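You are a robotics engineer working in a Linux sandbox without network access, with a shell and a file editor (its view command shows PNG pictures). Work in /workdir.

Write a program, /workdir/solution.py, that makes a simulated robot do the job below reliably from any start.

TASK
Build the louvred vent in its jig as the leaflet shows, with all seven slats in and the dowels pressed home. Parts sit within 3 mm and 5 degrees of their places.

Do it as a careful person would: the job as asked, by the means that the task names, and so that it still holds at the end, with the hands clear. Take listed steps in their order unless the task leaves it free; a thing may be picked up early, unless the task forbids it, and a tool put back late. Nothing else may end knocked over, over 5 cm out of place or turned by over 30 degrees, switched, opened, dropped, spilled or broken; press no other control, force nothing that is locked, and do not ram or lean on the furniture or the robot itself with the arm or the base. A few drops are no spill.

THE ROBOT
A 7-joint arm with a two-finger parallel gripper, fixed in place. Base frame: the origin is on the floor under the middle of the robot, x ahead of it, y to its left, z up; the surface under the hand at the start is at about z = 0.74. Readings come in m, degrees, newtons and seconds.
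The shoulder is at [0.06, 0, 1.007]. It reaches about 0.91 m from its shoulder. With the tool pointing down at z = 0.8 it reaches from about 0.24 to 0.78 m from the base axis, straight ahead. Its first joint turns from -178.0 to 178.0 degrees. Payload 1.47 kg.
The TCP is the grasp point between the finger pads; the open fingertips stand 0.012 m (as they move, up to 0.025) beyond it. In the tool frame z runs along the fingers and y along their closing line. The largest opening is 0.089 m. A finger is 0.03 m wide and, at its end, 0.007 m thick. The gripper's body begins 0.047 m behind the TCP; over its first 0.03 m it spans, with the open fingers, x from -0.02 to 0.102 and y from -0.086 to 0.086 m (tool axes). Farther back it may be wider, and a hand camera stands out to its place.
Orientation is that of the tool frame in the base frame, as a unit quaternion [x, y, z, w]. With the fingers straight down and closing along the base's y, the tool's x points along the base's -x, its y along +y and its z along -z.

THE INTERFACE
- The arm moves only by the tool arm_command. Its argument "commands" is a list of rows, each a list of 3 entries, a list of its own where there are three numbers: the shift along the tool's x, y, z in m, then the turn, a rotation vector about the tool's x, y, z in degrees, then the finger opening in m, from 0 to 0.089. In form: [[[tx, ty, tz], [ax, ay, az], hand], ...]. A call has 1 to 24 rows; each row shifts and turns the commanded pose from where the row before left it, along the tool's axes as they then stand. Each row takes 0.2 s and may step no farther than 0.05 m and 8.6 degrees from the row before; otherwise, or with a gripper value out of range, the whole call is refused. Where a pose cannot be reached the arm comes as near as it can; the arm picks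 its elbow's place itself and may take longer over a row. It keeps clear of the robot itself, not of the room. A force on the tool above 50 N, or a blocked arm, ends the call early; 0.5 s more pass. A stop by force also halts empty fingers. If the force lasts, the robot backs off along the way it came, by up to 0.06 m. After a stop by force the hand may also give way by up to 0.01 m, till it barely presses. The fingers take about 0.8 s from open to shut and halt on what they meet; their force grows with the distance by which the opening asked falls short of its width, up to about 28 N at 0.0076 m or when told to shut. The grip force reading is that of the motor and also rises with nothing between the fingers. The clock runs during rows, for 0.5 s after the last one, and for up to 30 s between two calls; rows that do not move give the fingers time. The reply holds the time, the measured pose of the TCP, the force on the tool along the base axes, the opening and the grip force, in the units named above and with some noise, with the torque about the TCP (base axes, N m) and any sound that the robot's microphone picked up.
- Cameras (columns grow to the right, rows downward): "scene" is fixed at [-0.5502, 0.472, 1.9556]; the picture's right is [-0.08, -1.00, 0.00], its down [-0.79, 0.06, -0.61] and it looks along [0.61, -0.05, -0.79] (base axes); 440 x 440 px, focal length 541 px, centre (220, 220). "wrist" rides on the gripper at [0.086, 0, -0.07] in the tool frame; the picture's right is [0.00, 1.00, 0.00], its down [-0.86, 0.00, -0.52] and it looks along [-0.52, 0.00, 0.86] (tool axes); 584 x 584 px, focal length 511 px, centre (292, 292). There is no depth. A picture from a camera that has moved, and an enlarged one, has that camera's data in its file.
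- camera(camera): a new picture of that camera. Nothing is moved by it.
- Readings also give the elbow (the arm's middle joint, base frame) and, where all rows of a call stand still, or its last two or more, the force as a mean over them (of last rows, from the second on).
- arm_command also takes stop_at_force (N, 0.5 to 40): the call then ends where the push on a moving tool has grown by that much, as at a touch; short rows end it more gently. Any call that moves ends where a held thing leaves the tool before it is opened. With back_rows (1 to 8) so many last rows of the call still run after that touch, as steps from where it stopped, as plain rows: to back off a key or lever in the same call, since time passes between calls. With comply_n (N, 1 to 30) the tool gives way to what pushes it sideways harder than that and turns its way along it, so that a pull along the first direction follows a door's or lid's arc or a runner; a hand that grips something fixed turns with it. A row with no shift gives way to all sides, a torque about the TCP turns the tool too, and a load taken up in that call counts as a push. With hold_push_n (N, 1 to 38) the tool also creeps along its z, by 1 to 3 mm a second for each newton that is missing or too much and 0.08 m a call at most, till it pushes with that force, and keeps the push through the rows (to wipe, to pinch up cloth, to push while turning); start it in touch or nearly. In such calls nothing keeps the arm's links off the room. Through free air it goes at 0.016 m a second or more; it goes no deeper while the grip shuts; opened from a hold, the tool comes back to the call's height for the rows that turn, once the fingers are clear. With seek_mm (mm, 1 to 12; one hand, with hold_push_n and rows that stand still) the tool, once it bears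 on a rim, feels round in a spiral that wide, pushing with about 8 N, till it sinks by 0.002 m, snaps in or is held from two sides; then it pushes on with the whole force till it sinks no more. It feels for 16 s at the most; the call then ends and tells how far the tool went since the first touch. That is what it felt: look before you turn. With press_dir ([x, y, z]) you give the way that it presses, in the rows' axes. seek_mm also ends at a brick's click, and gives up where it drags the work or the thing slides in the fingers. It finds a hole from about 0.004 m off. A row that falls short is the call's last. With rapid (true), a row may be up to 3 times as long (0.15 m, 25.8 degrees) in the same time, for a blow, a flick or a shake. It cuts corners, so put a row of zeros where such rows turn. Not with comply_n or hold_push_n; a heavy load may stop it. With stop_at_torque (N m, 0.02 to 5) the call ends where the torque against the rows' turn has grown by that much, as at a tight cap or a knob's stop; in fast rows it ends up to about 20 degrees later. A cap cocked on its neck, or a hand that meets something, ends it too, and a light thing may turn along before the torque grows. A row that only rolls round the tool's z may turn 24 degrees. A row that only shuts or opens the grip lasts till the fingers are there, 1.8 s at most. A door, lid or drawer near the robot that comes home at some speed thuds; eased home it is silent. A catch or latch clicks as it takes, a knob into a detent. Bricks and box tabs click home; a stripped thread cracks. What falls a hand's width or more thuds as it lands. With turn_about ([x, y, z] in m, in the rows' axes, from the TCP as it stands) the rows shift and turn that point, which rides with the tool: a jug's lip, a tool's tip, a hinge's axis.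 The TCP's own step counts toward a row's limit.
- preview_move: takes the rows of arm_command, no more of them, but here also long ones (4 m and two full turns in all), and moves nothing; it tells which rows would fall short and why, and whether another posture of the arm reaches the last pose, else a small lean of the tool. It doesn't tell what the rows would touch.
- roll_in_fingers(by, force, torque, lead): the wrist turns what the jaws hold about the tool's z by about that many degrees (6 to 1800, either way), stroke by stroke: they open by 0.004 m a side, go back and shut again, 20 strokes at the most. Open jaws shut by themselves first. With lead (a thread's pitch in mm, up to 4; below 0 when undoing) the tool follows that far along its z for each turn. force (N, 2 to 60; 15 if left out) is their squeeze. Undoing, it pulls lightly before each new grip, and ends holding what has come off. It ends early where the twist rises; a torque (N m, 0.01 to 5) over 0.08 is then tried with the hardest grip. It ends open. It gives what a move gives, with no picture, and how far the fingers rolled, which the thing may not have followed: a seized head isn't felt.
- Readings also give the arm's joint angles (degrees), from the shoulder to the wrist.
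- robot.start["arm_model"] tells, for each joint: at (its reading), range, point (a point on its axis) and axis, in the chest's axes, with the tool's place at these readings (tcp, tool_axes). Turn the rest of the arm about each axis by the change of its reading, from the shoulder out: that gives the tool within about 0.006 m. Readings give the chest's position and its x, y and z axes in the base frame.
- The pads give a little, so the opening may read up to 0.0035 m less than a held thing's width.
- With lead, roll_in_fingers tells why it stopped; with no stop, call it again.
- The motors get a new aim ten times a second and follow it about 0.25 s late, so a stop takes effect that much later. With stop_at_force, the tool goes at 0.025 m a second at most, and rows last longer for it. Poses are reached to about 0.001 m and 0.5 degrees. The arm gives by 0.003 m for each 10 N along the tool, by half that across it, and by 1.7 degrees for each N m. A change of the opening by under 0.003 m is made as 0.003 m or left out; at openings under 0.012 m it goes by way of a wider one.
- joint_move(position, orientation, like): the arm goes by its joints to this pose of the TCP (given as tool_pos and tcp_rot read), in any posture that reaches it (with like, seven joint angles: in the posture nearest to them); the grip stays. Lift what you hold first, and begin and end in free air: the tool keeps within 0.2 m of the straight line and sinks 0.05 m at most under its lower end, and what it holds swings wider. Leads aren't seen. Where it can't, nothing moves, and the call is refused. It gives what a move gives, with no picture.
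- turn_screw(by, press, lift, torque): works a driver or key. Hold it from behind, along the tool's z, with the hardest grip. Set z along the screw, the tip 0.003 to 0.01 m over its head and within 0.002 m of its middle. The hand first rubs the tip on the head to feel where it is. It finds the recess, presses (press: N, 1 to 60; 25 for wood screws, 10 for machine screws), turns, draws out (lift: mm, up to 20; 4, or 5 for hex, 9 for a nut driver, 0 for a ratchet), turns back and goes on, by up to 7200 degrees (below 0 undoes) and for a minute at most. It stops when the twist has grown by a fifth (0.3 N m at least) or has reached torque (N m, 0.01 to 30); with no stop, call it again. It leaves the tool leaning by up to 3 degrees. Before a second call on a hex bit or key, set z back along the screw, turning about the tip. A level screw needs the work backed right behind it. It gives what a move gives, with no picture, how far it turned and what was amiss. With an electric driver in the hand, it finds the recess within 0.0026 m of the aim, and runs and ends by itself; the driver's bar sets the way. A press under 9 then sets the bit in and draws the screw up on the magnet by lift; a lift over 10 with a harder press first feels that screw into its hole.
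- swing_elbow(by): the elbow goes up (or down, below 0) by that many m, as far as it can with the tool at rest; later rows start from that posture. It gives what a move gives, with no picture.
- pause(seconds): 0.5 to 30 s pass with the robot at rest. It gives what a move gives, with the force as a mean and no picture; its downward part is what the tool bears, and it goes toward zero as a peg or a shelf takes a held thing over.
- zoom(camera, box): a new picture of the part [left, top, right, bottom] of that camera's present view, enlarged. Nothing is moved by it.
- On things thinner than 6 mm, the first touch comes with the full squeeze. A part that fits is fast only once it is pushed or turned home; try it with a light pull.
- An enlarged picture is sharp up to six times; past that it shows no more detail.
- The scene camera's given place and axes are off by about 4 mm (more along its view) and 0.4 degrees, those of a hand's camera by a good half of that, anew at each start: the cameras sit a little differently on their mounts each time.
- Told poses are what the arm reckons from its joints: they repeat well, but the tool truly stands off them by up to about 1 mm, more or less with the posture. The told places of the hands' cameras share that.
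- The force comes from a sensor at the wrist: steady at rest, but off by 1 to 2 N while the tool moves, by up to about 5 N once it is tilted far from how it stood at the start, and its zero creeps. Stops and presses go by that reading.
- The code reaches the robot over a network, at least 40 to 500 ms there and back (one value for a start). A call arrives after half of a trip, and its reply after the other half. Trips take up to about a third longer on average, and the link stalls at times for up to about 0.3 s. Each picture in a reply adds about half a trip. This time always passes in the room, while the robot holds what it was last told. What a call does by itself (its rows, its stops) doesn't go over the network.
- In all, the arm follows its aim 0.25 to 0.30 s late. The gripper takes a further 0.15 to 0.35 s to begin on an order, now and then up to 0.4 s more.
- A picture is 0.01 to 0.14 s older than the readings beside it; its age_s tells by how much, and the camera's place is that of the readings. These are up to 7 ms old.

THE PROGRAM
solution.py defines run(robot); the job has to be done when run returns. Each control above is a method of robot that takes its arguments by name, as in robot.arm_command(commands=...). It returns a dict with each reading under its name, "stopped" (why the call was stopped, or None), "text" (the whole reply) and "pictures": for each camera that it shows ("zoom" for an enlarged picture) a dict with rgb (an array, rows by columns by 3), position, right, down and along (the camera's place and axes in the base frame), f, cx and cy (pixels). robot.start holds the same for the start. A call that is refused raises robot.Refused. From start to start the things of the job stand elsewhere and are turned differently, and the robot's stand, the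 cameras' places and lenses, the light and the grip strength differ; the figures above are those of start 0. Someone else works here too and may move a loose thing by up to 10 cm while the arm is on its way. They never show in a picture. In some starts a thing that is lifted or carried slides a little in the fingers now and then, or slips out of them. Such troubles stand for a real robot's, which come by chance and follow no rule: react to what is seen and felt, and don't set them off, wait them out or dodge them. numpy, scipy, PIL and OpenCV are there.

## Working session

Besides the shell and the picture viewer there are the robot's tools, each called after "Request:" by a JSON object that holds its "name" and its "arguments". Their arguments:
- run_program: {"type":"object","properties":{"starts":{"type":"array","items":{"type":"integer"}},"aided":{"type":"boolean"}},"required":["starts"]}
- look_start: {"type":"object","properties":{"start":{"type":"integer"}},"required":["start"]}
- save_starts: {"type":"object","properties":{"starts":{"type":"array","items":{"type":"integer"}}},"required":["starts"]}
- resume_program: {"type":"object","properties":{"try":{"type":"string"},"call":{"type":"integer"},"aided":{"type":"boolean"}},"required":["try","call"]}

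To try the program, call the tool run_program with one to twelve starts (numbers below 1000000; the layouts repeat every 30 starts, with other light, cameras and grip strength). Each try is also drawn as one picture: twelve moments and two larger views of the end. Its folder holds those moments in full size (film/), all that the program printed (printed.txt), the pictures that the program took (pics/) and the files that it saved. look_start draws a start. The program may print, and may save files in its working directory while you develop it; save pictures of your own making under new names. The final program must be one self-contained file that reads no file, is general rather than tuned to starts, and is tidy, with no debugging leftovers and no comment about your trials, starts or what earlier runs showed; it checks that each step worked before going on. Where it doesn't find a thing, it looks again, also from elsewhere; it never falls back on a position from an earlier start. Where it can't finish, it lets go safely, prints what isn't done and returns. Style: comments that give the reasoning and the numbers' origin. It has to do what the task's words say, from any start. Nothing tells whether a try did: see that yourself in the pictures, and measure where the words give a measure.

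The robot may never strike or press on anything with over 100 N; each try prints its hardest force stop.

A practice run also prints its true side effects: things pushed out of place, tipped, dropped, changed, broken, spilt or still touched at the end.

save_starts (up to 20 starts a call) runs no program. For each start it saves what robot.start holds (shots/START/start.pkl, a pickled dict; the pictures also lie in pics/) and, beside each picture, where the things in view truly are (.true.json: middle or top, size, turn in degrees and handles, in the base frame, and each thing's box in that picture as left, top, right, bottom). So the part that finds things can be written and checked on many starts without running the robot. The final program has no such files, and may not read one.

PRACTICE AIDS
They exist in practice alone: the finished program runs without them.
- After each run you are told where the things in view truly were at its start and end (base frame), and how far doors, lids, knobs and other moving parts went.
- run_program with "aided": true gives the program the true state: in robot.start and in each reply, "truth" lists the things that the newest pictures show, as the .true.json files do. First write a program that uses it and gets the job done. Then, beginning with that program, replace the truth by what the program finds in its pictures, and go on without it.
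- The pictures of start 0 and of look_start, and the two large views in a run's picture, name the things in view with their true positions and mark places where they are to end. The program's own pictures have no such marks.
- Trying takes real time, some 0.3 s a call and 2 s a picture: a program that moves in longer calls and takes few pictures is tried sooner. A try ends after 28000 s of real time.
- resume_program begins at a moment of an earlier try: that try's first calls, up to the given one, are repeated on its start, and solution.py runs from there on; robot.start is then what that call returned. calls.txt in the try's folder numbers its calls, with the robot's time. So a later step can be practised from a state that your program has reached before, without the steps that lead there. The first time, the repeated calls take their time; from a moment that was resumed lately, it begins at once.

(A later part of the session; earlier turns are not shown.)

View /workdir/runs/045_start157/film.png

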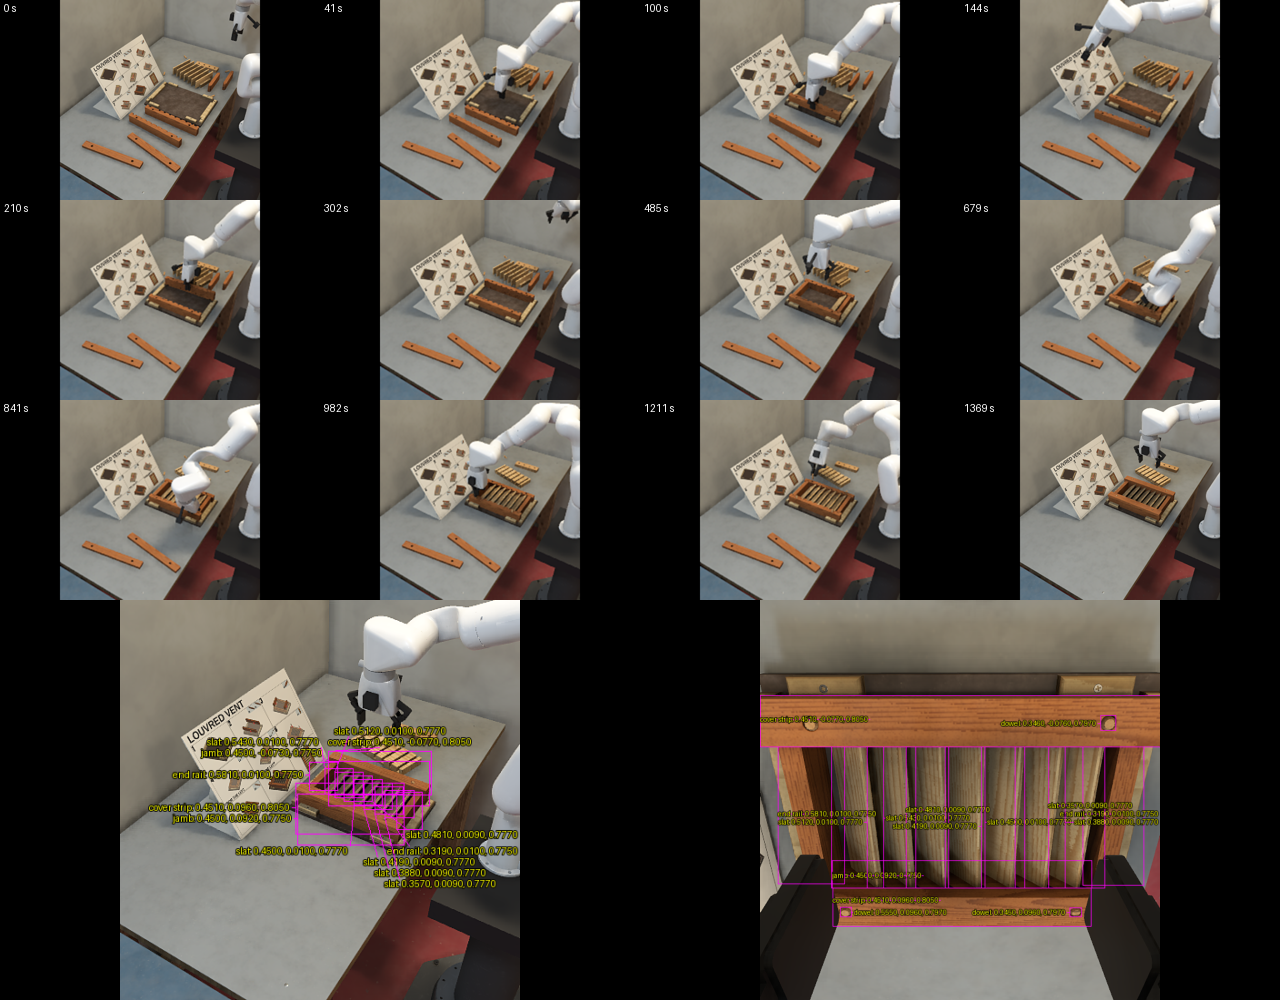

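```bash
cd /workdir && cat src/a_head.py src/b_arm.py
```

```text
"""Build the louvred vent: two jambs, two end rails, seven slats, four dowels, two cover strips.

Poses are 4 x 4 matrices in the base frame, lengths are metres and angles degrees.
The jig's frame has its origin in the middle of the plate's top, x along the jambs and away
from the robot, y to the left and z up.
"""
import contextlib
import copy
import functools
import itertools
import re

import cv2
import numpy as np
import scipy.fft
from scipy.ndimage import gaussian_filter1d, maximum_filter1d
from scipy.spatial import ConvexHull
from scipy.spatial.transform import Rotation

MM = 0.001
UP = np.array([0, 0, 1.0])


class Trouble(Exception):
    """A step did not work; the caller may look again and retry."""


class NoWay(Trouble):
    """No clear way leads to a pose."""


# ---------------------------------------------------------------------------- poses

def pose(rot=None, pos=(0, 0, 0)):
    T = np.eye(4)
    if rot is not None:
        T[:3, :3] = rot
    T[:3, 3] = pos
    return T


def shift(x=0.0, y=0.0, z=0.0):
    return pose(pos=(x, y, z))


def turn(axis, degrees):
    return pose(Rotation.from_euler(axis, degrees, degrees=True).as_matrix())


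def nudge(v):
    """A pose from a shift (m) and a rotation vector (rad)."""
    return pose(Rotation.from_rotvec(v[3:]).as_matrix(), v[:3])


def inv(T):
    return pose(T[:3, :3].T, -T[:3, :3].T @ T[:3, 3])


def apply(T, points):
    return np.asarray(points) @ T[:3, :3].T + T[:3, 3]


def rotvec(T):
    return Rotation.from_matrix(T[:3, :3]).as_rotvec()


def apart(A, B):
    """Distance and angle between two poses."""
    D = inv(A) @ B
    return np.linalg.norm(D[:3, 3]), np.degrees(np.linalg.norm(rotvec(D)))


def between(A, B, s):
    """The pose a fraction s of the way from A to B."""
    rot = A[:3, :3] @ Rotation.from_rotvec(s * rotvec(inv(A) @ B)).as_matrix()
    return pose(rot, A[:3, 3] + s * (B[:3, 3] - A[:3, 3]))


def flat(x, y, z, heading):
    return shift(x, y, z) @ turn('z', heading)


def heading(v):
    return np.degrees(np.arctan2(v[1], v[0]))


def wrap(degrees):
    return (degrees + 180) % 360 - 180


def raised(T, by):
    return shift(z=by) @ T


def box(x, y, z):
    """A box from its three spans, as (pose, half sizes)."""
    spans = np.array([x, y, z], float)
    return pose(pos=spans.mean(1)), np.abs(spans[:, 1] - spans[:, 0]) / 2


def placed(T, boxes):
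    return [(T @ B, half) for B, half in boxes]


CORNERS = np.array(list(itertools.product((-1, 1), repeat=3)), float)


def box_outline(boxes, spacing):
    """Points along the twelve edges of each box."""
    points = []
    for B, half in boxes:
        for axis in range(3):
            along = np.linspace(-1, 1, 2 + int(2 * half[axis] / spacing))
            for corner in CORNERS[CORNERS[:, axis] > 0]:
                line = np.tile(corner, (len(along), 1))
                line[:, axis] = along
                points.append(apply(B, line * half))
    return np.vstack(points)


def gap(points, boxes):
    """Least distance from the points to the boxes, below zero inside one."""
    middle = points.mean(0)
    reach = np.linalg.norm(points - middle, axis=1).max()
    least = 0.05
    for B, half in boxes:
        if np.linalg.norm(np.maximum(np.abs((middle - B[:3, 3]) @ B[:3, :3]) - half, 0)) - reach > max(least, 0):
            continue
        out = np.abs((points - B[:3, 3]) @ B[:3, :3]) - half
        least = min(least, (np.linalg.norm(np.maximum(out, 0), axis=1) + np.minimum(out.max(1), 0)).min())
    return least


def first_hit(eye, rays, boxes):
    """How far along each ray, in its own lengths, it first meets a box; infinite if it meets none."""
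    first = np.full(len(rays), np.inf)
    for B, half in boxes:
        origin, along = (eye - B[:3, 3]) @ B[:3, :3], rays @ B[:3, :3]
        along[np.abs(along) < 1e-9] = 1e-9
        a, b = (-half - origin) / along, (half - origin) / along
        enter, leave = np.minimum(a, b).max(1), np.maximum(a, b).min(1)
        first = np.where((enter < leave) & (leave > 0), np.minimum(first, enter), first)
    return first


# ---------------------------------------------------------------------------- the hand and the arm

OPEN = 0.089
PAD = 0.015            # half the width of a pad
DOWN = turn('x', 180)  # fingers down, the camera on the +x side
STRAIGHT = 23          # joint 4 with the arm stretched
CAMERA_TILT = 31.15    # the wrist camera looks this far from the fingers' direction
WRIST_CAMERA = shift(0.0856, 0, -0.0696) @ turn('y', -CAMERA_TILT) @ turn('z', 90)


def tip(opening):
    """How far the fingertips stand beyond the TCP; the linkage swings them along an arc."""
    return np.interp(opening, [0, 0.02, 0.045, 0.07, OPEN], [0.0244, 0.0252, 0.0236, 0.0185, 0.0124])


def finger_boxes(opening):
    """Pads, their backing and the linkage in the tool frame, as measured on the hand's outline."""
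    t, w = tip(opening), opening / 2
    elbow_y = np.interp(opening, [0, 0.02, 0.045, OPEN], [0.051, 0.061, 0.071, 0.086])
    elbow_z = np.interp(opening, [0, 0.02, 0.045, OPEN], [-0.036, -0.041, -0.049, -0.066])
    boxes = []
    for side in (-1, 1):
        boxes += [box((-PAD, PAD), (side * w, side * (w + 0.007)), (t - 0.040, t)),
                  box((-0.008, 0.008), (side * (w + 0.007), side * (w + 0.0135)), (t - 0.050, t - 0.008)),
                  box((-0.014, 0.014), (side * (w + 0.004), side * (w + 0.016)), (t - 0.066, t - 0.038))]
        a, b = np.array([0, side * (w + 0.014), t - 0.047]), np.array([0, side * elbow_y, elbow_z])
        slope = np.degrees(np.arctan2(b[2] - a[2], b[1] - a[1]))
        boxes.append((shift(*(a + b) / 2) @ turn('x', slope) @ shift(z=-side * 0.006),
                      np.array([0.007, np.linalg.norm(b - a) / 2, 0.007])))
    return boxes


BODY_BOXES = [box((-0.028, 0.028), (-0.052, 0.052), (-0.080, -0.047)),
              box((-0.036, 0.036), (-0.052, 0.052), (-0.150, -0.080)),
              box((-0.058, -0.034), (-0.017, 0.017), (-0.120, -0.080)),   # the cable's plug
              box((0.071, 0.108), (-0.014, 0.014), (-0.100, -0.063)),     # the camera
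              box((-0.045, 0.045), (-0.045, 0.045), (-0.290, -0.150))]    # the last wrist link
BODY_POINTS = box_outline(BODY_BOXES, 0.008)


class Hand:
    """The hand at one opening, with what it holds, as boxes and as points on their edges."""

    def __init__(self, opening, load=()):
        fingers = finger_boxes(opening)
        self.loaded, self.boxes = bool(load), fingers + BODY_BOXES + list(load)
        self.points = np.vstack([box_outline(fingers + list(load), 0.005), BODY_POINTS])

    def lowest(self, T):
        return (self.points @ T[2, :3]).min() + T[2, 3]


bare_hand = functools.cache(Hand)


class Kinematics:
    """The arm's model from robot.start, used to choose poses that it reaches in an easy posture."""

    def __init__(self, start):
        model, chest = start['arm_model'], np.array(start['chest position'])
        self.zero = np.array(model['at'])
        self.low, self.high = np.array(model['range']).T + [[5], [-5]]
        self.points = np.array(model['point']) + chest
        self.axes = np.array(model['axis']) / np.linalg.norm(model['axis'], axis=1)[:, None]
        self.tool = pose(Rotation.from_matrix(np.array(model['tool_axes']).T).as_matrix(), model['tcp'] + chest)
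        self.shoulder = self.points[1]

    def forward(self, q):
        """The tool's pose, and a point on and the direction of each joint's axis."""
        turns = Rotation.from_rotvec(self.axes * np.radians(q - self.zero)[:, None]).as_matrix()
        R, t = np.eye(3), np.zeros(3)
        points, axes = np.empty((7, 3)), np.empty((7, 3))
        for i in range(7):
            points[i], axes[i] = R @ self.points[i] + t, R @ self.axes[i]
            R = R @ turns[i]
            t = points[i] - R @ self.points[i]
        return pose(R, t) @ self.tool, points, axes

    def bearing(self, point):
        return heading(point - self.shoulder)

    def radius(self, point):
        return np.linalg.norm((point - self.shoulder)[:2])

    def solve_from(self, T, q, bend=15):
        """Damped Newton steps with joint 3 held, since it only swings the elbow.

        The elbow has to stay bent by `bend`; 15 degrees leave 6 mm of reach for the model's error.
        """
        q, free = np.array(q, float), [0, 1, 3, 4, 5, 6]
        for _ in range(30):
            now, points, axes = self.forward(q)
            error = np.r_[T[:3, 3] - now[:3, 3], 0.3 * rotvec(T @ inv(now))]
            if np.linalg.norm(error) < 0.3 * MM:
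                return q if q[3] > STRAIGHT + bend else None
            J = np.vstack([np.cross(axes, now[:3, 3] - points).T, 0.3 * axes.T])[:, free]
            step = np.degrees(np.linalg.solve(J.T @ J + 2e-4 * np.eye(6), J.T @ error))
            q[free] += step * min(1, 25 / np.abs(step).max())
            q = np.clip(q, self.low, self.high)
        return None

    def solve(self, T, strict=True):
        """Joint angles that reach T with the elbow up and, if strict, the wrist bent inward; or None."""
        behind = apply(T, (0, 0, -0.247))  # where the last joint's axis passes the wrist
        span = np.linalg.norm(behind - self.shoulder)
        if strict and (not 0.17 < span < 0.72 or self.radius(behind) < 0.13):
            return None
        arm = [self.bearing(behind), np.interp(span, (0.2, 0.45, 0.7), (-30, 5, 65)), 0,
               np.interp(span, (0.2, 0.45, 0.7), (170, 125, 30))]
        wrist = self.forward(np.r_[arm, 0, 0, 0])[0][:3, :3].T @ T[:3, :3]
        q5, q6, q7 = heading(-wrist[:, 2]), np.degrees(np.arccos(wrist[2, 2])), -heading(wrist[2])
        for roll in (q7, -np.sign(q7) * 165)[:1 + (abs(q7) > 150)]:
            q = self.solve_from(T, np.clip(arm + [q5, q6, roll], self.low, self.high), 15 if strict else 5)
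            if q is not None and (not strict or q[3] < 175 and q[5] > 12 and abs(q[4]) < 120):
                return q
        return None

    @staticmethod
    def strain(q):
        """Zero for an easy posture, about one where the arm is nearly stretched or folded, or a joint near its end.

        Turned by more than about 105 degrees, the arm comes near the robot's body.
        """
        return (np.maximum([(abs(q[0]) - 100) / 7, (60 - q[3]) / 20, (q[3] - 155) / 15, (abs(q[4]) - 80) / 40,
                            (30 - q[5]) / 20, (abs(q[6]) - 155) / 15], 0) ** 2).sum()

    def link_points(self, q):
        """The centre line of the forearm and wrist; these links are about 0.05 m in radius."""
        points = self.forward(q)[1]
        return np.vstack([np.linspace(points[3], points[4], 8), np.linspace(points[4], points[6], 4)])


class Arm:
    """Sends rows. They are relative to the commanded pose, so that pose is kept here as `aim`."""

    def __init__(self, robot):
        self.robot = robot
        self.reply = robot.start
        self.kinematics = Kinematics(robot.start)
        self.aim = self.measured
        self.aim_is_exact = False
        self.opening = OPEN

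    @property
    def measured(self):
        return pose(Rotation.from_quat(self.reply['tcp_rot']).as_matrix(), self.reply['tool_pos'])

    @property
    def joints(self):
        return np.array(self.reply['joint angles'])

    def follow(self, poses, step=0.03, degrees=7.0, rest=0, **options):
        """Go through the poses in straight lines; returns the reason of a stop, or None."""
        path = [self.aim]
        for T in poses:
            start = path[-1]
            distance, angle = apart(start, T)
            count = int(max(1, np.ceil(distance / step - 1e-6), np.ceil(angle / degrees - 1e-6)))
            path += [between(start, T, (i + 1) / count) for i in range(count)]
        path += [path[-1]] * rest
        for first in range(0, len(path) - 1, 24):
            part = path[first:first + 25]
            steps = [inv(A) @ B for A, B in zip(part, part[1:])]
            rows = [[D[:3, 3].tolist(), np.degrees(rotvec(D)).tolist(), float(self.opening)] for D in steps]
            self.reply = self.robot.arm_command(commands=rows, **options)
            self.aim = part[-1]
            if self.reply['stopped']:
                self.aim = self.stopped_at(part)
                self.aim_is_exact = False
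                if 'left the tool' in self.reply['stopped']:
                    raise Trouble('the part slipped out of the fingers')
                return self.reply['stopped']
            if 'out of reach' in self.reply['text']:
                self.aim, self.aim_is_exact = self.measured, False
                raise Trouble('a pose is out of reach')
        return None

    def stopped_at(self, path):
        """After a stop at a touch the commanded pose lies on the row's line, abreast of the tool."""
        row = re.search(r'row (\d+)', self.reply['stopped'])
        if not row or "row's line" not in self.reply['stopped']:
            return self.measured
        A, B = path[int(row.group(1)) - 1], path[int(row.group(1))]
        line = B[:3, 3] - A[:3, 3]
        if np.linalg.norm(line) < 1e-6:
            return B
        along = (self.measured[:3, 3] - A[:3, 3]) @ line / (line @ line)
        return pose(B[:3, :3], A[:3, 3] + along * line)

    def move(self, *poses, **options):
        """A move through free air, which has to arrive."""
        stopped = self.follow(poses, **options)
        if stopped:
            raise Trouble('a move was stopped: ' + stopped)
        # At rest the tool stands within about 1 mm and 0.7 degrees; after a wide swing it needs time to get there.
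        before = None
        for limit in (1.1, 1.2, 1.3, 1.6, 2.5, 4):
            goal, now = self.aim, self.measured
            distance, angle = apart(now, goal)
            if distance < limit * MM and angle < 0.7 * limit:
                return
            if before is not None and apart(before, now)[0] < 0.5 * MM:
                self.aim, self.aim_is_exact = now, False   # it rests, so `aim` has drifted from the robot's own
            before = now
            if self.follow([goal], stop_at_force=5):
                break
        self.aim, self.aim_is_exact = self.measured, False
        raise Trouble('a pose was not reached')

    def set_fingers(self, opening):
        self.opening = opening
        self.follow([self.aim], rest=2)
        return self.reply['width']

    def take_posture(self, q):
        """In free air: take that posture by the joints, which also makes `aim` exact again."""
        if self.aim_is_exact and np.abs(self.joints - q).max() < 3:
            return
        try:
            self.reply = self.robot.joint_move(position=self.aim[:3, 3].tolist(), like=q.tolist(),
                                               orientation=Rotation.from_matrix(self.aim[:3, :3]).as_quat().tolist())
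        except self.robot.Refused:
            return
        self.aim_is_exact = not self.reply['stopped']
        if self.reply['stopped']:
            self.aim = self.measured
            raise Trouble('a change of posture was stopped')
```

```bash
cd /workdir && sed -n 1,470p src/g_build.py
```

```text
# ---------------------------------------------------------------------------- the job

TOLD_LEVEL = 0.74
SIDES, ENDS = {1: 'left', -1: 'right'}, {-1: 'near', 1: 'far'}
# The leaflet's steps in its order, as name: (kind, side, place along the jambs).
STEPS = {**{kind.name: (kind, side, 0) for side, kind in JAMBS.items()},
         **{f'{ENDS[end]} rail': (RAIL, 0, end * SOCKET_X) for end in ENDS},
         **{f'slat {i + 1}': (SLAT, 0, x) for i, x in enumerate(MOUTHS)},
         **{f'{ENDS[end]} {SIDES[side]} dowel': (DOWEL, side, end * HOLE_X) for side in SIDES for end in ENDS},
         **{f'{SIDES[side]} strip': (STRIP, side, 0) for side in SIDES}}


def view(target, bearing, tilt, distance):
    """The tool's pose for a picture of the target; the camera looks `tilt` from straight down toward `bearing`."""
    return (shift(*target) @ turn('z', bearing) @ DOWN @ turn('y', tilt) @ turn('z', 90) @ shift(z=-distance)
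            @ inv(WRIST_CAMERA))


class Builder:
    def __init__(self, robot):
        self.robot, self.arm, self.camera = robot, Arm(robot), Camera()
        self.kinematics = self.arm.kinematics
        self.planner = Planner(self.kinematics)
        self.level = TOLD_LEVEL
        self.jig = self.leaflet = None
        self.measured_up = False
        self.survey_shifts = itertools.cycle([(0, 0), (0.04, 0.04), (-0.04, -0.04), (0.04, -0.04)])
        self.loose, self.built, self.done = [], {}, set()
        self.tried = []                            # the hand's poses at the picks of the present step
        self.held = self.hold = self.grip = None   # the thing in the hand, its pose in the tool frame, its grip
        self.grain = None                          # the marks on it
        self.engaged = None                        # the seat whose guides it may be in

    # ------------------------------------------------------------------ what is where

    @property
    def bench(self):
        return self.jig @ shift(z=-PLATE)

    def fixtures(self):
        boxes = boxes_of(self.built.values())
        if self.jig is not None:
            boxes += placed(self.jig, JIG_BOXES)
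        if self.leaflet is not None:
            boxes += placed(self.leaflet, LEAFLET_BOXES)
        return boxes

    def room(self, but=None):
        """All that is known to stand about, with the robot's own foot."""
        foot = placed(pose(pos=self.kinematics.shoulder), [box((-0.06, 0.06), (-0.06, 0.06), (-0.27, -0.1))])
        return Room(foot + self.fixtures() + boxes_of(thing for thing in self.loose if thing is not but),
                    [] if self.jig is None else placed(self.bench, WALLS), self.level)

    def hand(self):
        """What it holds may have slid down by some millimetres."""
        if not self.held:
            return Hand(self.arm.opening)
        load = [(self.hold @ shift(*-by * self.grip.way), self.held.kind.half) for by in (0, 0.012)]
        return Hand(self.grip.width, load)

    def station(self, x):
        """The frame midway between the jambs, x along them."""
        left, right = (apply(self.built[JAMBS[side].name].pose, (x, 0, 0)) for side in (1, -1))
        return flat(*(left + right) / 2, heading(left - right) - 90)

    def seat(self, name):
        kind, side, x = STEPS[name]
        both_ways = HALF_TURNS[:2]
        if kind in JAMB_SIDES:
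            return Seat(name, kind, self.jig @ shift(0, side * JAMB_Y, kind.half[2]), [np.eye(4)], 0.0135, JAMB_ENTRY)
        if kind is RAIL:
            return Seat(name, kind, self.station(x) @ turn('z', 90), both_ways, 0.046, tight=0.02)
        if kind is SLAT:
            # The grooves fall away from the robot at 45 degrees and hold a slat's middle 21 mm under their mouths.
            frame = self.station(x + 0.021) @ shift(z=0.002) @ turn('y', -45) @ turn('z', 90)
            return Seat(name, kind, frame, both_ways, 0.0585, SLAT_ENTRY, least=0.041, most=0.029)
        top = self.built[JAMBS[side].name].pose @ shift(x, side * HOLE_Y, JAMB_HALF[2])
        if kind is STRIP:
            return Seat(name, kind, top @ shift(z=kind.half[2]), both_ways, 0.014)
        lies = [turn('z', a) @ turn('y', b) for a in range(0, 360, 30) for b in (90, -90)]
        return Seat(name, kind, top @ shift(z=kind.half[0] - HOLE_DEPTH), lies, HOLE_DEPTH,
                    least=0.012, most=0.006, push=8, tight=0.012)

    # ------------------------------------------------------------------ moving and looking

    def travel(self, goal, height=0.06):
        """The tallest loose things, the slats in their block, stand 0.058 m high; go over them wherever they may be."""
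        arm, q = self.arm, self.kinematics.solve(goal, strict=False)
        if q is None:
            raise NoWay('a pose is out of reach')
        room, hand = self.room(self.held), self.hand()
        poses = self.planner.route((arm.aim, arm.joints), (goal, q), room, hand, height)
        if poses is None and hand.lowest(arm.aim) < self.level + 0.1:
            self.rise(0.06)   # the arm may be too folded or stretched to lift the hand straight up
            poses = self.planner.route((arm.aim, arm.joints), (goal, q), room, hand, height)
        if poses is None:
            raise NoWay('no clear way was found')
        arm.move(*poses, step=0.03 if self.held else 0.045, degrees=8.4, rest=1)
        for step in self.planner.swing(arm.joints, arm.joints if self.held else q, room, hand):
            arm.take_posture(step)

    def rise(self, by):
        """Feel the way up, and a little toward an easy reach; a stretched arm cannot go straight up at all."""
        arm, at = self.arm, self.arm.aim[:3, 3]
        inward = turn('z', self.kinematics.bearing(at))[:3, 0] * np.sign(0.45 - self.kinematics.radius(at))
        shares = (0.4, 0.8) if arm.joints[3] < STRAIGHT + 22 else (0, 0.25)
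        arm.follow([shift(*inward * by * share) @ raised(arm.aim, up) for share, up in zip(shares, (by / 2, by))],
                   step=0.005, stop_at_force=6)

    def snap(self):
        picture = Picture(self.robot.camera(camera='wrist')['pictures']['wrist'], self.camera)
        picture.cover(placed(picture.tool, finger_boxes(self.arm.reply['width'])), 1.5 * MM)
        return picture

    def look_from(self, views, height):
        """A picture from the first of these poses that the arm reaches with ease, or None."""
        room, hand = self.room(), Hand(OPEN)
        self.arm.opening = OPEN
        for T in views:
            q = self.planner.posture(T, room)
            if q is not None and self.kinematics.strain(q) < 0.5 and room.gap(T, hand) > 0.03:
                with contextlib.suppress(NoWay):
                    self.travel(T, height)
                    return self.snap()
        return None

    def look_down_on(self, targets):
        """Pictures from 0.45 m up, which keeps the hand above the leaflet."""
        if abs(wrap(self.kinematics.bearing(targets[-1]) - self.arm.joints[0])) < abs(
                wrap(self.kinematics.bearing(targets[0]) - self.arm.joints[0])):
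            targets = targets[::-1]
        pictures = [self.look_from((view(target, self.kinematics.bearing(target), tilt, 0.45 / np.cos(np.radians(tilt)))
                                    for tilt in (0, 10, -10, 20, -20, 30, -31, 40)), 0.28) for target in targets]
        if not any(pictures):
            raise Trouble('the hand cannot get over the bench')
        return [picture for picture in pictures if picture]

    def look_round_jig(self, sides):
        """Pictures that each hold the whole jig, from these bearings in its frame."""
        ahead = heading(self.jig[:3, 0])
        pictures = [self.look_from((view(self.jig[:3, 3], ahead + side + off, tilt, 0.33) for off in (0, 20, -20)
                                    for tilt in ((-25, -15) if side else (5, -5, -15))), 0.14) for side in sides]
        return [picture for picture in pictures if picture]

    def look_round_part(self, kind, T):
        """Pictures that each hold the whole part, from its four sides."""
        distance = np.clip(2.4 * kind.half[0], 0.22, 0.34)
        pictures = [self.look_from((view(T[:3, 3], heading(T[:3, 0]) + side + off, tilt, distance) for off, tilt in
                                    ((0, -25), (25, -25), (-25, -25), (180, 20), (0, -12), (180, 8))), 0.16)
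                    for side in (90, 0, -90, 180)]
        return [picture for picture in pictures if picture]

    def survey(self):
        """Pictures of all the bench in reach, each time from other places."""
        x, y = next(self.survey_shifts)
        return self.look_down_on([apply(self.bench, (x + across, y + along, 0)) for along, order in
                                  ((-0.42, 1), (-0.14, -1), (0.14, 1), (0.42, -1)) for across in (-0.05, 0.2)[::order]])

    def find_jig(self):
        """First in the fixed camera's picture, else in a sweep of the wrist camera."""
        shoulder = self.kinematics.shoulder
        self.jig = find_jig([Picture(self.robot.start['pictures']['scene'], Camera())], self.level, shoulder)
        for radius in (0.45, 0.55):
            if self.jig is None:
                arc = [apply(flat(*shoulder[:2], self.level, a), (radius, 0, 0)) for a in range(-75, 76, 25)]
                self.jig = find_jig(self.look_down_on(arc), self.level, shoulder)
        if self.jig is None:
            raise Trouble('the jig was not found')

    def feel_plate(self):
        """Pictures can't well tell the plate's height from the camera's own, so touch the plate."""
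        arm = self.arm
        arm.opening = 0
        home = flat(*self.jig[:3, 3], self.kinematics.bearing(self.jig[:3, 3])) @ DOWN @ shift(z=-tip(0))
        self.travel(raised(home, 0.03))
        if not arm.follow([raised(home, -0.02)], step=0.004, stop_at_force=3):
            raise Trouble('the jig\'s plate was not felt')
        self.jig = raised(self.jig, arm.measured[2, 3] - home[2, 3])
        self.level = self.jig[2, 3] - PLATE
        arm.move(raised(home, 0.04))

    def calibrate(self):
        """The jig's place and the wrist camera's mounting, from the screws seen from three sides."""
        pictures = []
        for sides in ((90, 0, -90), (-60, 30, 120)):
            pictures += self.look_round_jig(sides)
            self.camera.error = np.eye(4)
            (_, T), = Plan(pictures, self.jig @ shift(z=JIG_RIM_Z), (-0.25, 0.25), (-0.2, 0.2), 0.003).search(
                JIG_RIMS, np.arange(-4, 5), 1)
            T, _, _ = fit(JIG_RIMS, T, pictures, [0.004, 0.004, 0, 0, 0, 1],
                          camera_spread=[0.004, 0.004, 0.004, 0.3, 0.3, 0.3])
            T = T @ shift(z=-JIG_RIM_Z)
            stops = apply(T, [[(x, y, 0.0135) for y in np.linspace(-0.06, 0.06, 25)] for x in (-0.159, 0.159)])
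            colours = np.vstack([picture.sample(stops, np.eye(3)).reshape(-1, 3) for picture in pictures])
            self.camera.gain *= JIG_WOOD / np.nanmedian(colours, 0)
            for _ in range(3):
                T, share, count = fit(JIG_SCREWS, T, pictures, [0.002, 0.002, 0, 0, 0, 0.5],
                                      camera_spread=[0.002, 0.002, 0.002, 0.3, 0.3, 0.3])
            if share > 0.5 and count > 150:
                self.jig = T
                return
        raise Trouble('the jig could not be measured')

    def take_stock(self, needed, pictures=None):
        """Find what is not built in. For the kinds that are needed now, seek fallen parts too and look twice."""
        wanted = {kind: kind.count - sum(thing.kind is kind for thing in self.built.values()) for kind in KINDS}
        pictures, before = pictures or self.survey(), self.loose

        def missing(kind):
            return wanted[kind] - sum(thing.kind is kind for thing in self.loose)

        for last in (False, True):
            leaflet = find_leaflet(pictures, self.bench, AREA)
            self.leaflet = self.leaflet if leaflet is None else leaflet
            self.loose = find_things(pictures, self.bench, AREA, wanted, self.fixtures())
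            # What does not show again may be hidden by a fallen part. It stays listed and is checked in its turn.
            for thing in sorted(before, key=lambda thing: thing.stray):
                twins = boxes_of(other for other in self.loose if other.kind is thing.kind)
                if missing(thing.kind) and (thing.kind not in needed if thing.stray else
                                            gap(apply(thing.pose, thing.kind.points), twins) > 0.018):
                    self.loose.append(thing)
            for kind in needed:
                guesses = [thing.pose for thing in before if thing.kind is kind and thing.stray]
                while missing(kind) and (last or guesses) and self.find_fallen(kind, pictures, guesses):
                    pass
            if last or self.leaflet is not None and not any(missing(kind) for kind in needed):
                return
            pictures = pictures + self.survey()

    def find_fallen(self, kind, pictures, guesses):
        """Seek a part that may lie any way up, in the survey and then from close by; returns whether it is found."""
        known = self.loose + list(self.built.values())
        alike = boxes_of(thing for thing in known if thing.kind.red == kind.red)
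        if self.leaflet is not None:   # its drawings have the parts' colours
            alike += placed(self.leaflet, LEAFLET_BOXES)
        unlike = boxes_of(thing for thing in known if thing.kind.red != kind.red) + placed(self.jig, JIG_BOXES[:1])
        (unlike if kind.red else alike).extend(placed(self.jig, JIG_BOXES[1:]))
        screens, swing = alike + unlike, np.degrees(2 * MM / kind.half)
        T, cover = Leftovers(pictures, kind.red, self.bench, alike, unlike).search(kind.half, guesses)
        # A part that lies on others of its colour hardly stands out from above, so also look where it was lost.
        for T in [T] * int(cover > 0.3) + guesses[:1]:
            pictures = pictures + self.look_round_part(kind, T)
            T, cover = Leftovers(pictures, kind.red, self.bench, alike, unlike).search(kind.half, [T] + guesses)
            if cover < 0.5:
                continue
            for _ in range(2):
                T, share, _ = fit(balanced(kind.outline, 4), T, pictures,
                                  [0.004, 0.002, 0.002, min(swing[1:]), swing[0], swing[0]], kind.tint, screens)
            if share > 0.53:   # true parts reach 0.6 and more, look-alikes 0.47
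                T = right_way_up(kind, settled(kind, T, self.level), pictures, screens)
                self.loose.append(Thing(kind, T, stray=True))
                return True
        return False

    def look_into_jig(self, side):
        """A picture from the left (1) or the right; the jambs, which the jig leaves some play, are measured anew."""
        pictures = self.look_round_jig([90 * side]) or self.look_round_jig([0])
        if not pictures:
            raise Trouble('the jig cannot be looked into')
        for side, kind in JAMBS.items():
            if kind.name in self.built:
                jamb = self.built[kind.name]
                T, share, count = fit(jamb_top(side), jamb.pose, pictures, [0.0012, 0.0012, 0, 0, 0, 0.3], RED,
                                      boxes_of(thing for thing in self.built.values() if thing.kind in (DOWEL, STRIP)))
                if share > 0.4 and count > 100:
                    jamb.pose = T
        return pictures

    def see_seated(self, seat, pictures):
        """How far the seat's part shows from home along its way in, or None where it does not show there."""
        kind, home = seat.kind, seat.frame @ seat.lies[0]
        screens = boxes_of(thing for name, thing in self.built.items() if name != seat.name)
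        screens += placed(self.jig, JIG_BOXES)
        # Only a slat's way in runs across the view; the depth of the other parts is felt.
        edges, spread = ((SLAT_TOP, [0.0003, 0.0003, 0.008, 0, 0.5, 0.1]) if kind is SLAT else
                         (kind.edges, [0.001, 0.001, 0.001, 0, 0, 0.3]))
        T, share, count = fit(edges, home, pictures, spread, kind.tint, screens)
        return seat.error(T)[0] if share > 0.4 and count > 8 and right_way_round(kind, T, pictures, screens) else None

    # ------------------------------------------------------------------ picking up

    def hover(self, T, way):
        over = self.planner.lookout(T, way, self.room())
        if over is None:
            raise Trouble('there is no room for the hand')
        self.arm.opening = OPEN
        self.travel(over)

    def see_part(self, thing, grip):
        """Measure a loose part's pose anew from where the hand is about to take it."""
        kind, face = thing.kind, thing.pose @ grip.face
        picture = self.snap()
        if face[2, 2] > 0.9999:          # it lies flat
            spread = [0.0025, 0.002, 0, 0, 0, min(5, np.degrees(0.0015 / kind.half[0]))]
        elif abs(face[2, 0]) > 0.9999:   # it stands on end
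            spread = [0, 0.0025, 0.0025, 3, 0.5, 3]
        else:
            spread = [0.002, 0.002, 0.0015, 2, 1, 1]
        screens = self.room(thing).boxes
        found = fit_closely(grip.edges, face, picture, spread, kind.tint, screens)
        if found is None and thing.stray:   # the grip on a fallen part may leave neither of its ends in view
            found = fit_closely(grip.edges, face, picture, [0, *spread[1:]], kind.tint, screens)
        if (found is None or wood_share(kind, found, grip.half, [picture]) < 0.8
                or thing.pose[2, 2] > 0.9 and not right_way_round(kind, found @ inv(grip.face), [picture], screens)):
            thing.stray = True
            raise Trouble(f'the {kind.name} is not where it was')
        thing.pose = found @ inv(grip.face)
        self.grain = Grain(picture, found, grip.half) if kind.red else None

    def pick(self, thing, grip):
        arm, kind = self.arm, thing.kind
        self.tried.append(thing.pose @ grip.tool)
        self.hover(thing.pose @ grip.tool, thing.pose[:3, :3] @ grip.way)
        if not thing.play:
            self.see_part(thing, grip)
        at, way = thing.pose @ grip.tool, thing.pose[:3, :3] @ grip.way
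        wide = grip.width + SPARE + 2 * thing.play
        arm.set_fingers(wide)
        sunk, over = 0.0, shift(*0.03 * way) @ at
        if way[2] > 0.9999 and bare_hand(grip.width).lowest(at) < self.level + 2 * MM:
            # The pads have to reach nearly down to the bench, so they feel for it.
            touched = arm.follow([over, raised(at, 0.004)], step=0.005, stop_at_force=4) or arm.follow(
                [raised(at, -0.008)], step=0.001, stop_at_force=3)
            arm.follow([raised(arm.aim, -0.001)], rest=1)   # at a stop the hand may have backed off the bench
            sunk = self.level - Hand(arm.opening).lowest(arm.measured)
            blocked = not touched or abs(sunk) > 3.5 * MM
            if not blocked:
                at = raised(at, -sunk)
                arm.move(at)
        else:
            blocked = arm.follow([over, at], step=0.005, stop_at_force=5)
            if blocked and apart(arm.measured, at)[0] < 2.5 * MM:   # the pads have met what the part lies on
                at, blocked = shift(*0.8 * MM * way) @ arm.measured, False
                arm.move(at)
        if blocked:
            arm.follow([over])
            raise Trouble(f'the fingers met something beside the {kind.name}')
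        tool, idle = raised(arm.measured, sunk), arm.reply['ft_force'][2]
        if not -4 * MM < arm.set_fingers(0) - grip.width < 1.5 * MM:
            arm.set_fingers(wide)
            arm.follow([over])
            raise Trouble(f'the fingers did not close on the {kind.name}')
        # The pads centre the part and square it; its place along them stays as it was seen.
        hold = inv(tool) @ thing.pose
        square = inv(grip.tool)[:3, :3]
        swivel = np.degrees(rotvec(pose(hold[:3, :3] @ square.T))[1])
        self.held, self.grip = thing, grip
        self.hold = pose(turn('y', swivel)[:3, :3] @ square, hold[:3, 3] * [1, 0, 1])
        self.loose.remove(thing)
        over_plate = first_hit(raised(thing.pose, 0.1)[:3, 3], -UP[None], placed(self.jig, JIG_BOXES[:1]))[0] < np.inf
        if over_plate and len(self.built) > len(JAMBS):
            self.draw_out(idle)
        else:
            arm.move(raised(at, 0.022), step=0.005, stop_at_force=15)

    def draw_out(self, idle):
        """Lift a part that has fallen into the frame clear of it; a slat that slopes like the grooves goes along them.

        One that takes the frame along pulls with 2 N or more beyond its weight, and is lowered again.
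        """
        arm, thing, start = self.arm, self.held, self.arm.aim
        grooves = self.jig @ turn('y', -45)
        way = grooves[:3, 2] if thing.kind is SLAT and abs(thing.pose[:3, 1] @ grooves[:3, 0]) > 0.9 else UP
        depth = self.jig[2, 3] + 2 * JAMB_HALF[2] - apply(thing.pose, thing.kind.points)[:, 2].min()
        length = max(depth + 0.005, 0.022) / way[2]
        goal, _ = self.planner.shifted(start, arm.joints, length * way, bend=5)
        for share in np.linspace(0, 1, int(length / 0.009) + 2)[1:]:
            stopped = arm.follow([between(start, goal, share)], step=0.005, rest=2, stop_at_force=8)
            if stopped or idle - arm.reply['ft_force'][2] > thing.kind.weight + 1.6:
                arm.follow([start], step=0.005, stop_at_force=8)
                self.loose.append(thing)
                self.let_go(thing.pose[:3, :3] @ self.grip.way)
                raise Trouble(f'the {thing.kind.name} is caught in the frame')

    def holds(self):
        return self.held is not None and self.arm.reply['width'] > self.grip.width - 4 * MM

    def see_hold(self, picture):
        """Measure how the part lies in the fingers, where it can slide and swivel; returns whether it was seen.

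        The camera lies in the plane of these moves, so it tells them apart by how wide the part shows,
        and red wood also by its grain.
        """
        kind, grip, pivot = self.held.kind, self.grip, shift(*self.grip.pivot)
        if not self.holds():
            raise Trouble(f'the {kind.name} slipped out of the fingers')
        guess, found, spreads = picture.tool @ self.hold @ grip.face, None, [(3, 4, 2), (4, 6, 6)]
        if kind.red:
            T, match = self.grain.locate(picture, guess, grip.pivot)
            # True matches mostly reach 0.6. False ones reach 0.57 far off, where the grain shows small.
            if match > 0.52 + apart(T, guess)[0] / 0.2:
                guess, found, spreads = T, T, [(1, 1, 1)]
        least = 0.65 if kind is SLAT else 0.4   # one long edge, which gives 0.5, also fits a slat that has swivelled
        for along, down, swivel in spreads:
            T = fit_closely(moved(inv(pivot), grip.edges), guess @ pivot, picture,
                            [along * MM, 0.5 * MM, down * MM, 0.2, swivel, 0.2], kind.tint, self.fixtures(), least)
            if T is not None:
                found = T @ inv(pivot)
                break
        if found is not None:
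            self.hold = inv(picture.tool) @ found @ inv(grip.face)
            self.grain = Grain(picture, found, grip.half) if kind.red else None
        return found is not None

    # ------------------------------------------------------------------ building in

    def see_frame(self, picture):
        """Where the jambs show from this very posture, as a small move of the whole frame."""
        if not all(kind.name in self.built for kind in JAMBS.values()):
            return np.eye(4)
        centre = picture.tool @ self.hold
        picture.cover([(centre, self.held.kind.half)], 1.5 * MM)
        centre = pose(pos=centre[:3, 3])
        edges = np.vstack([moved(inv(centre) @ self.built[kind.name].pose, jamb_top(side))
                           for side, kind in JAMBS.items()])
        screens = boxes_of(thing for thing in self.built.values() if thing.kind in (DOWEL, STRIP))
        T, share, count = fit(edges, centre, [picture], [0.0022, 0.0022, 0.0015, 0, 0, 0.2], RED, screens)
        return T @ inv(centre) if share > 0.35 and count > 15 else np.eye(4)

    def before(self, seat, lie):
        """The hand's pose for a picture of the held part together with its guides."""
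        T = seat.backed(seat.frame @ lie @ inv(self.hold), seat.travel + 0.015)
        if seat.kind is STRIP:   # it would hide its dowels, so look from beside them
            return shift(*0.035 * np.sign(apply(inv(self.jig), seat.frame[:3, 3])[1]) * self.jig[:3, 1]) @ T
        ahead = np.sign(T[:3, 0] @ seat.frame[:3, 0]) * seat.frame[:3, 0]
        if seat.kind is RAIL:    # its tail shows best over the dark plate
            return shift(*-0.025 * ahead) @ T
        if seat.kind is SLAT:    # its end has to show over the jamb, as pale things may lie beyond that
            eye = (T @ WRIST_CAMERA)[:3, 3] - seat.frame[:3, 3]
            end = SLAT_HALF[0] * ahead + (seat.travel + 0.015 + SLAT_HALF[2]) * seat.frame[:3, 2]
            behind = end + (end - eye) * (JAMB_HALF[2] - end[2]) / (end - eye)[2]
            return shift(*np.clip(JAMB_Y - behind @ ahead, -0.05, 0) * ahead) @ T
        return T

    def enter(self, seat, lie, drift, aim):
        """One try at the seat; returns whether the part is in."""
        arm = self.arm
        frame, tool = drift @ seat.frame @ shift(aim[0] * MM, aim[1] * MM), lie @ inv(self.hold)
        home = frame @ tool
        short = self.planner.release(seat, seat.frame @ tool, self.room(), self.grip, least=0)
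        if short is None:
            raise Trouble(f'the {seat.name} has slid too far in the fingers')
        first, *others = (frame @ station @ tool for station in seat.stations(1 if tool[0, 0] > 0 else -1, aim[2]))
        arm.move(*[seat.backed(first, 0.008)] * 2, first, step=0.012, rest=2)
        idle = np.array([arm.reply['ft_force'], arm.reply['torque']])

        def caught(force, torque):
            # A part that catches at one end swivels between the pads, which takes 0.2 to 0.4 N m but hardly any force.
            felt = [arm.reply['ft_force'], arm.reply['torque']] - idle
            return np.linalg.norm(felt[0]) > force or abs(felt[1] @ home[:3, 1]) > torque

        self.engaged = seat
        # The arm lags its aim, so it rests at each corner.
        stopped = arm.follow([T for T in others for _ in range(3)], step=0.002, stop_at_force=seat.push)
        # Sliding on its guides takes a jamb up to 10 N and any other part up to 4.5 N.
        if seat.kind is SLAT:
            hindered = stopped or caught(5.5, 0.18)
        else:
            hindered = caught(12 if seat.kind in JAMB_SIDES else 5, 0.25)
        entered = (arm.measured[:3, 3] - home[:3, 3]) @ frame[:3, 2] < seat.travel - 2.5 * MM and not hindered
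        if entered:
            for _ in range(2):   # a first stop may be a mere touch
                if not arm.follow([seat.backed(home, short or -1.5 * MM)], step=0.003, rest=2, stop_at_force=seat.push):
                    break
            entered = not (short and caught(7, 0.25))
        picture = self.snap()
        if not self.see_hold(picture) and seat.kind is SLAT:
            return False
```

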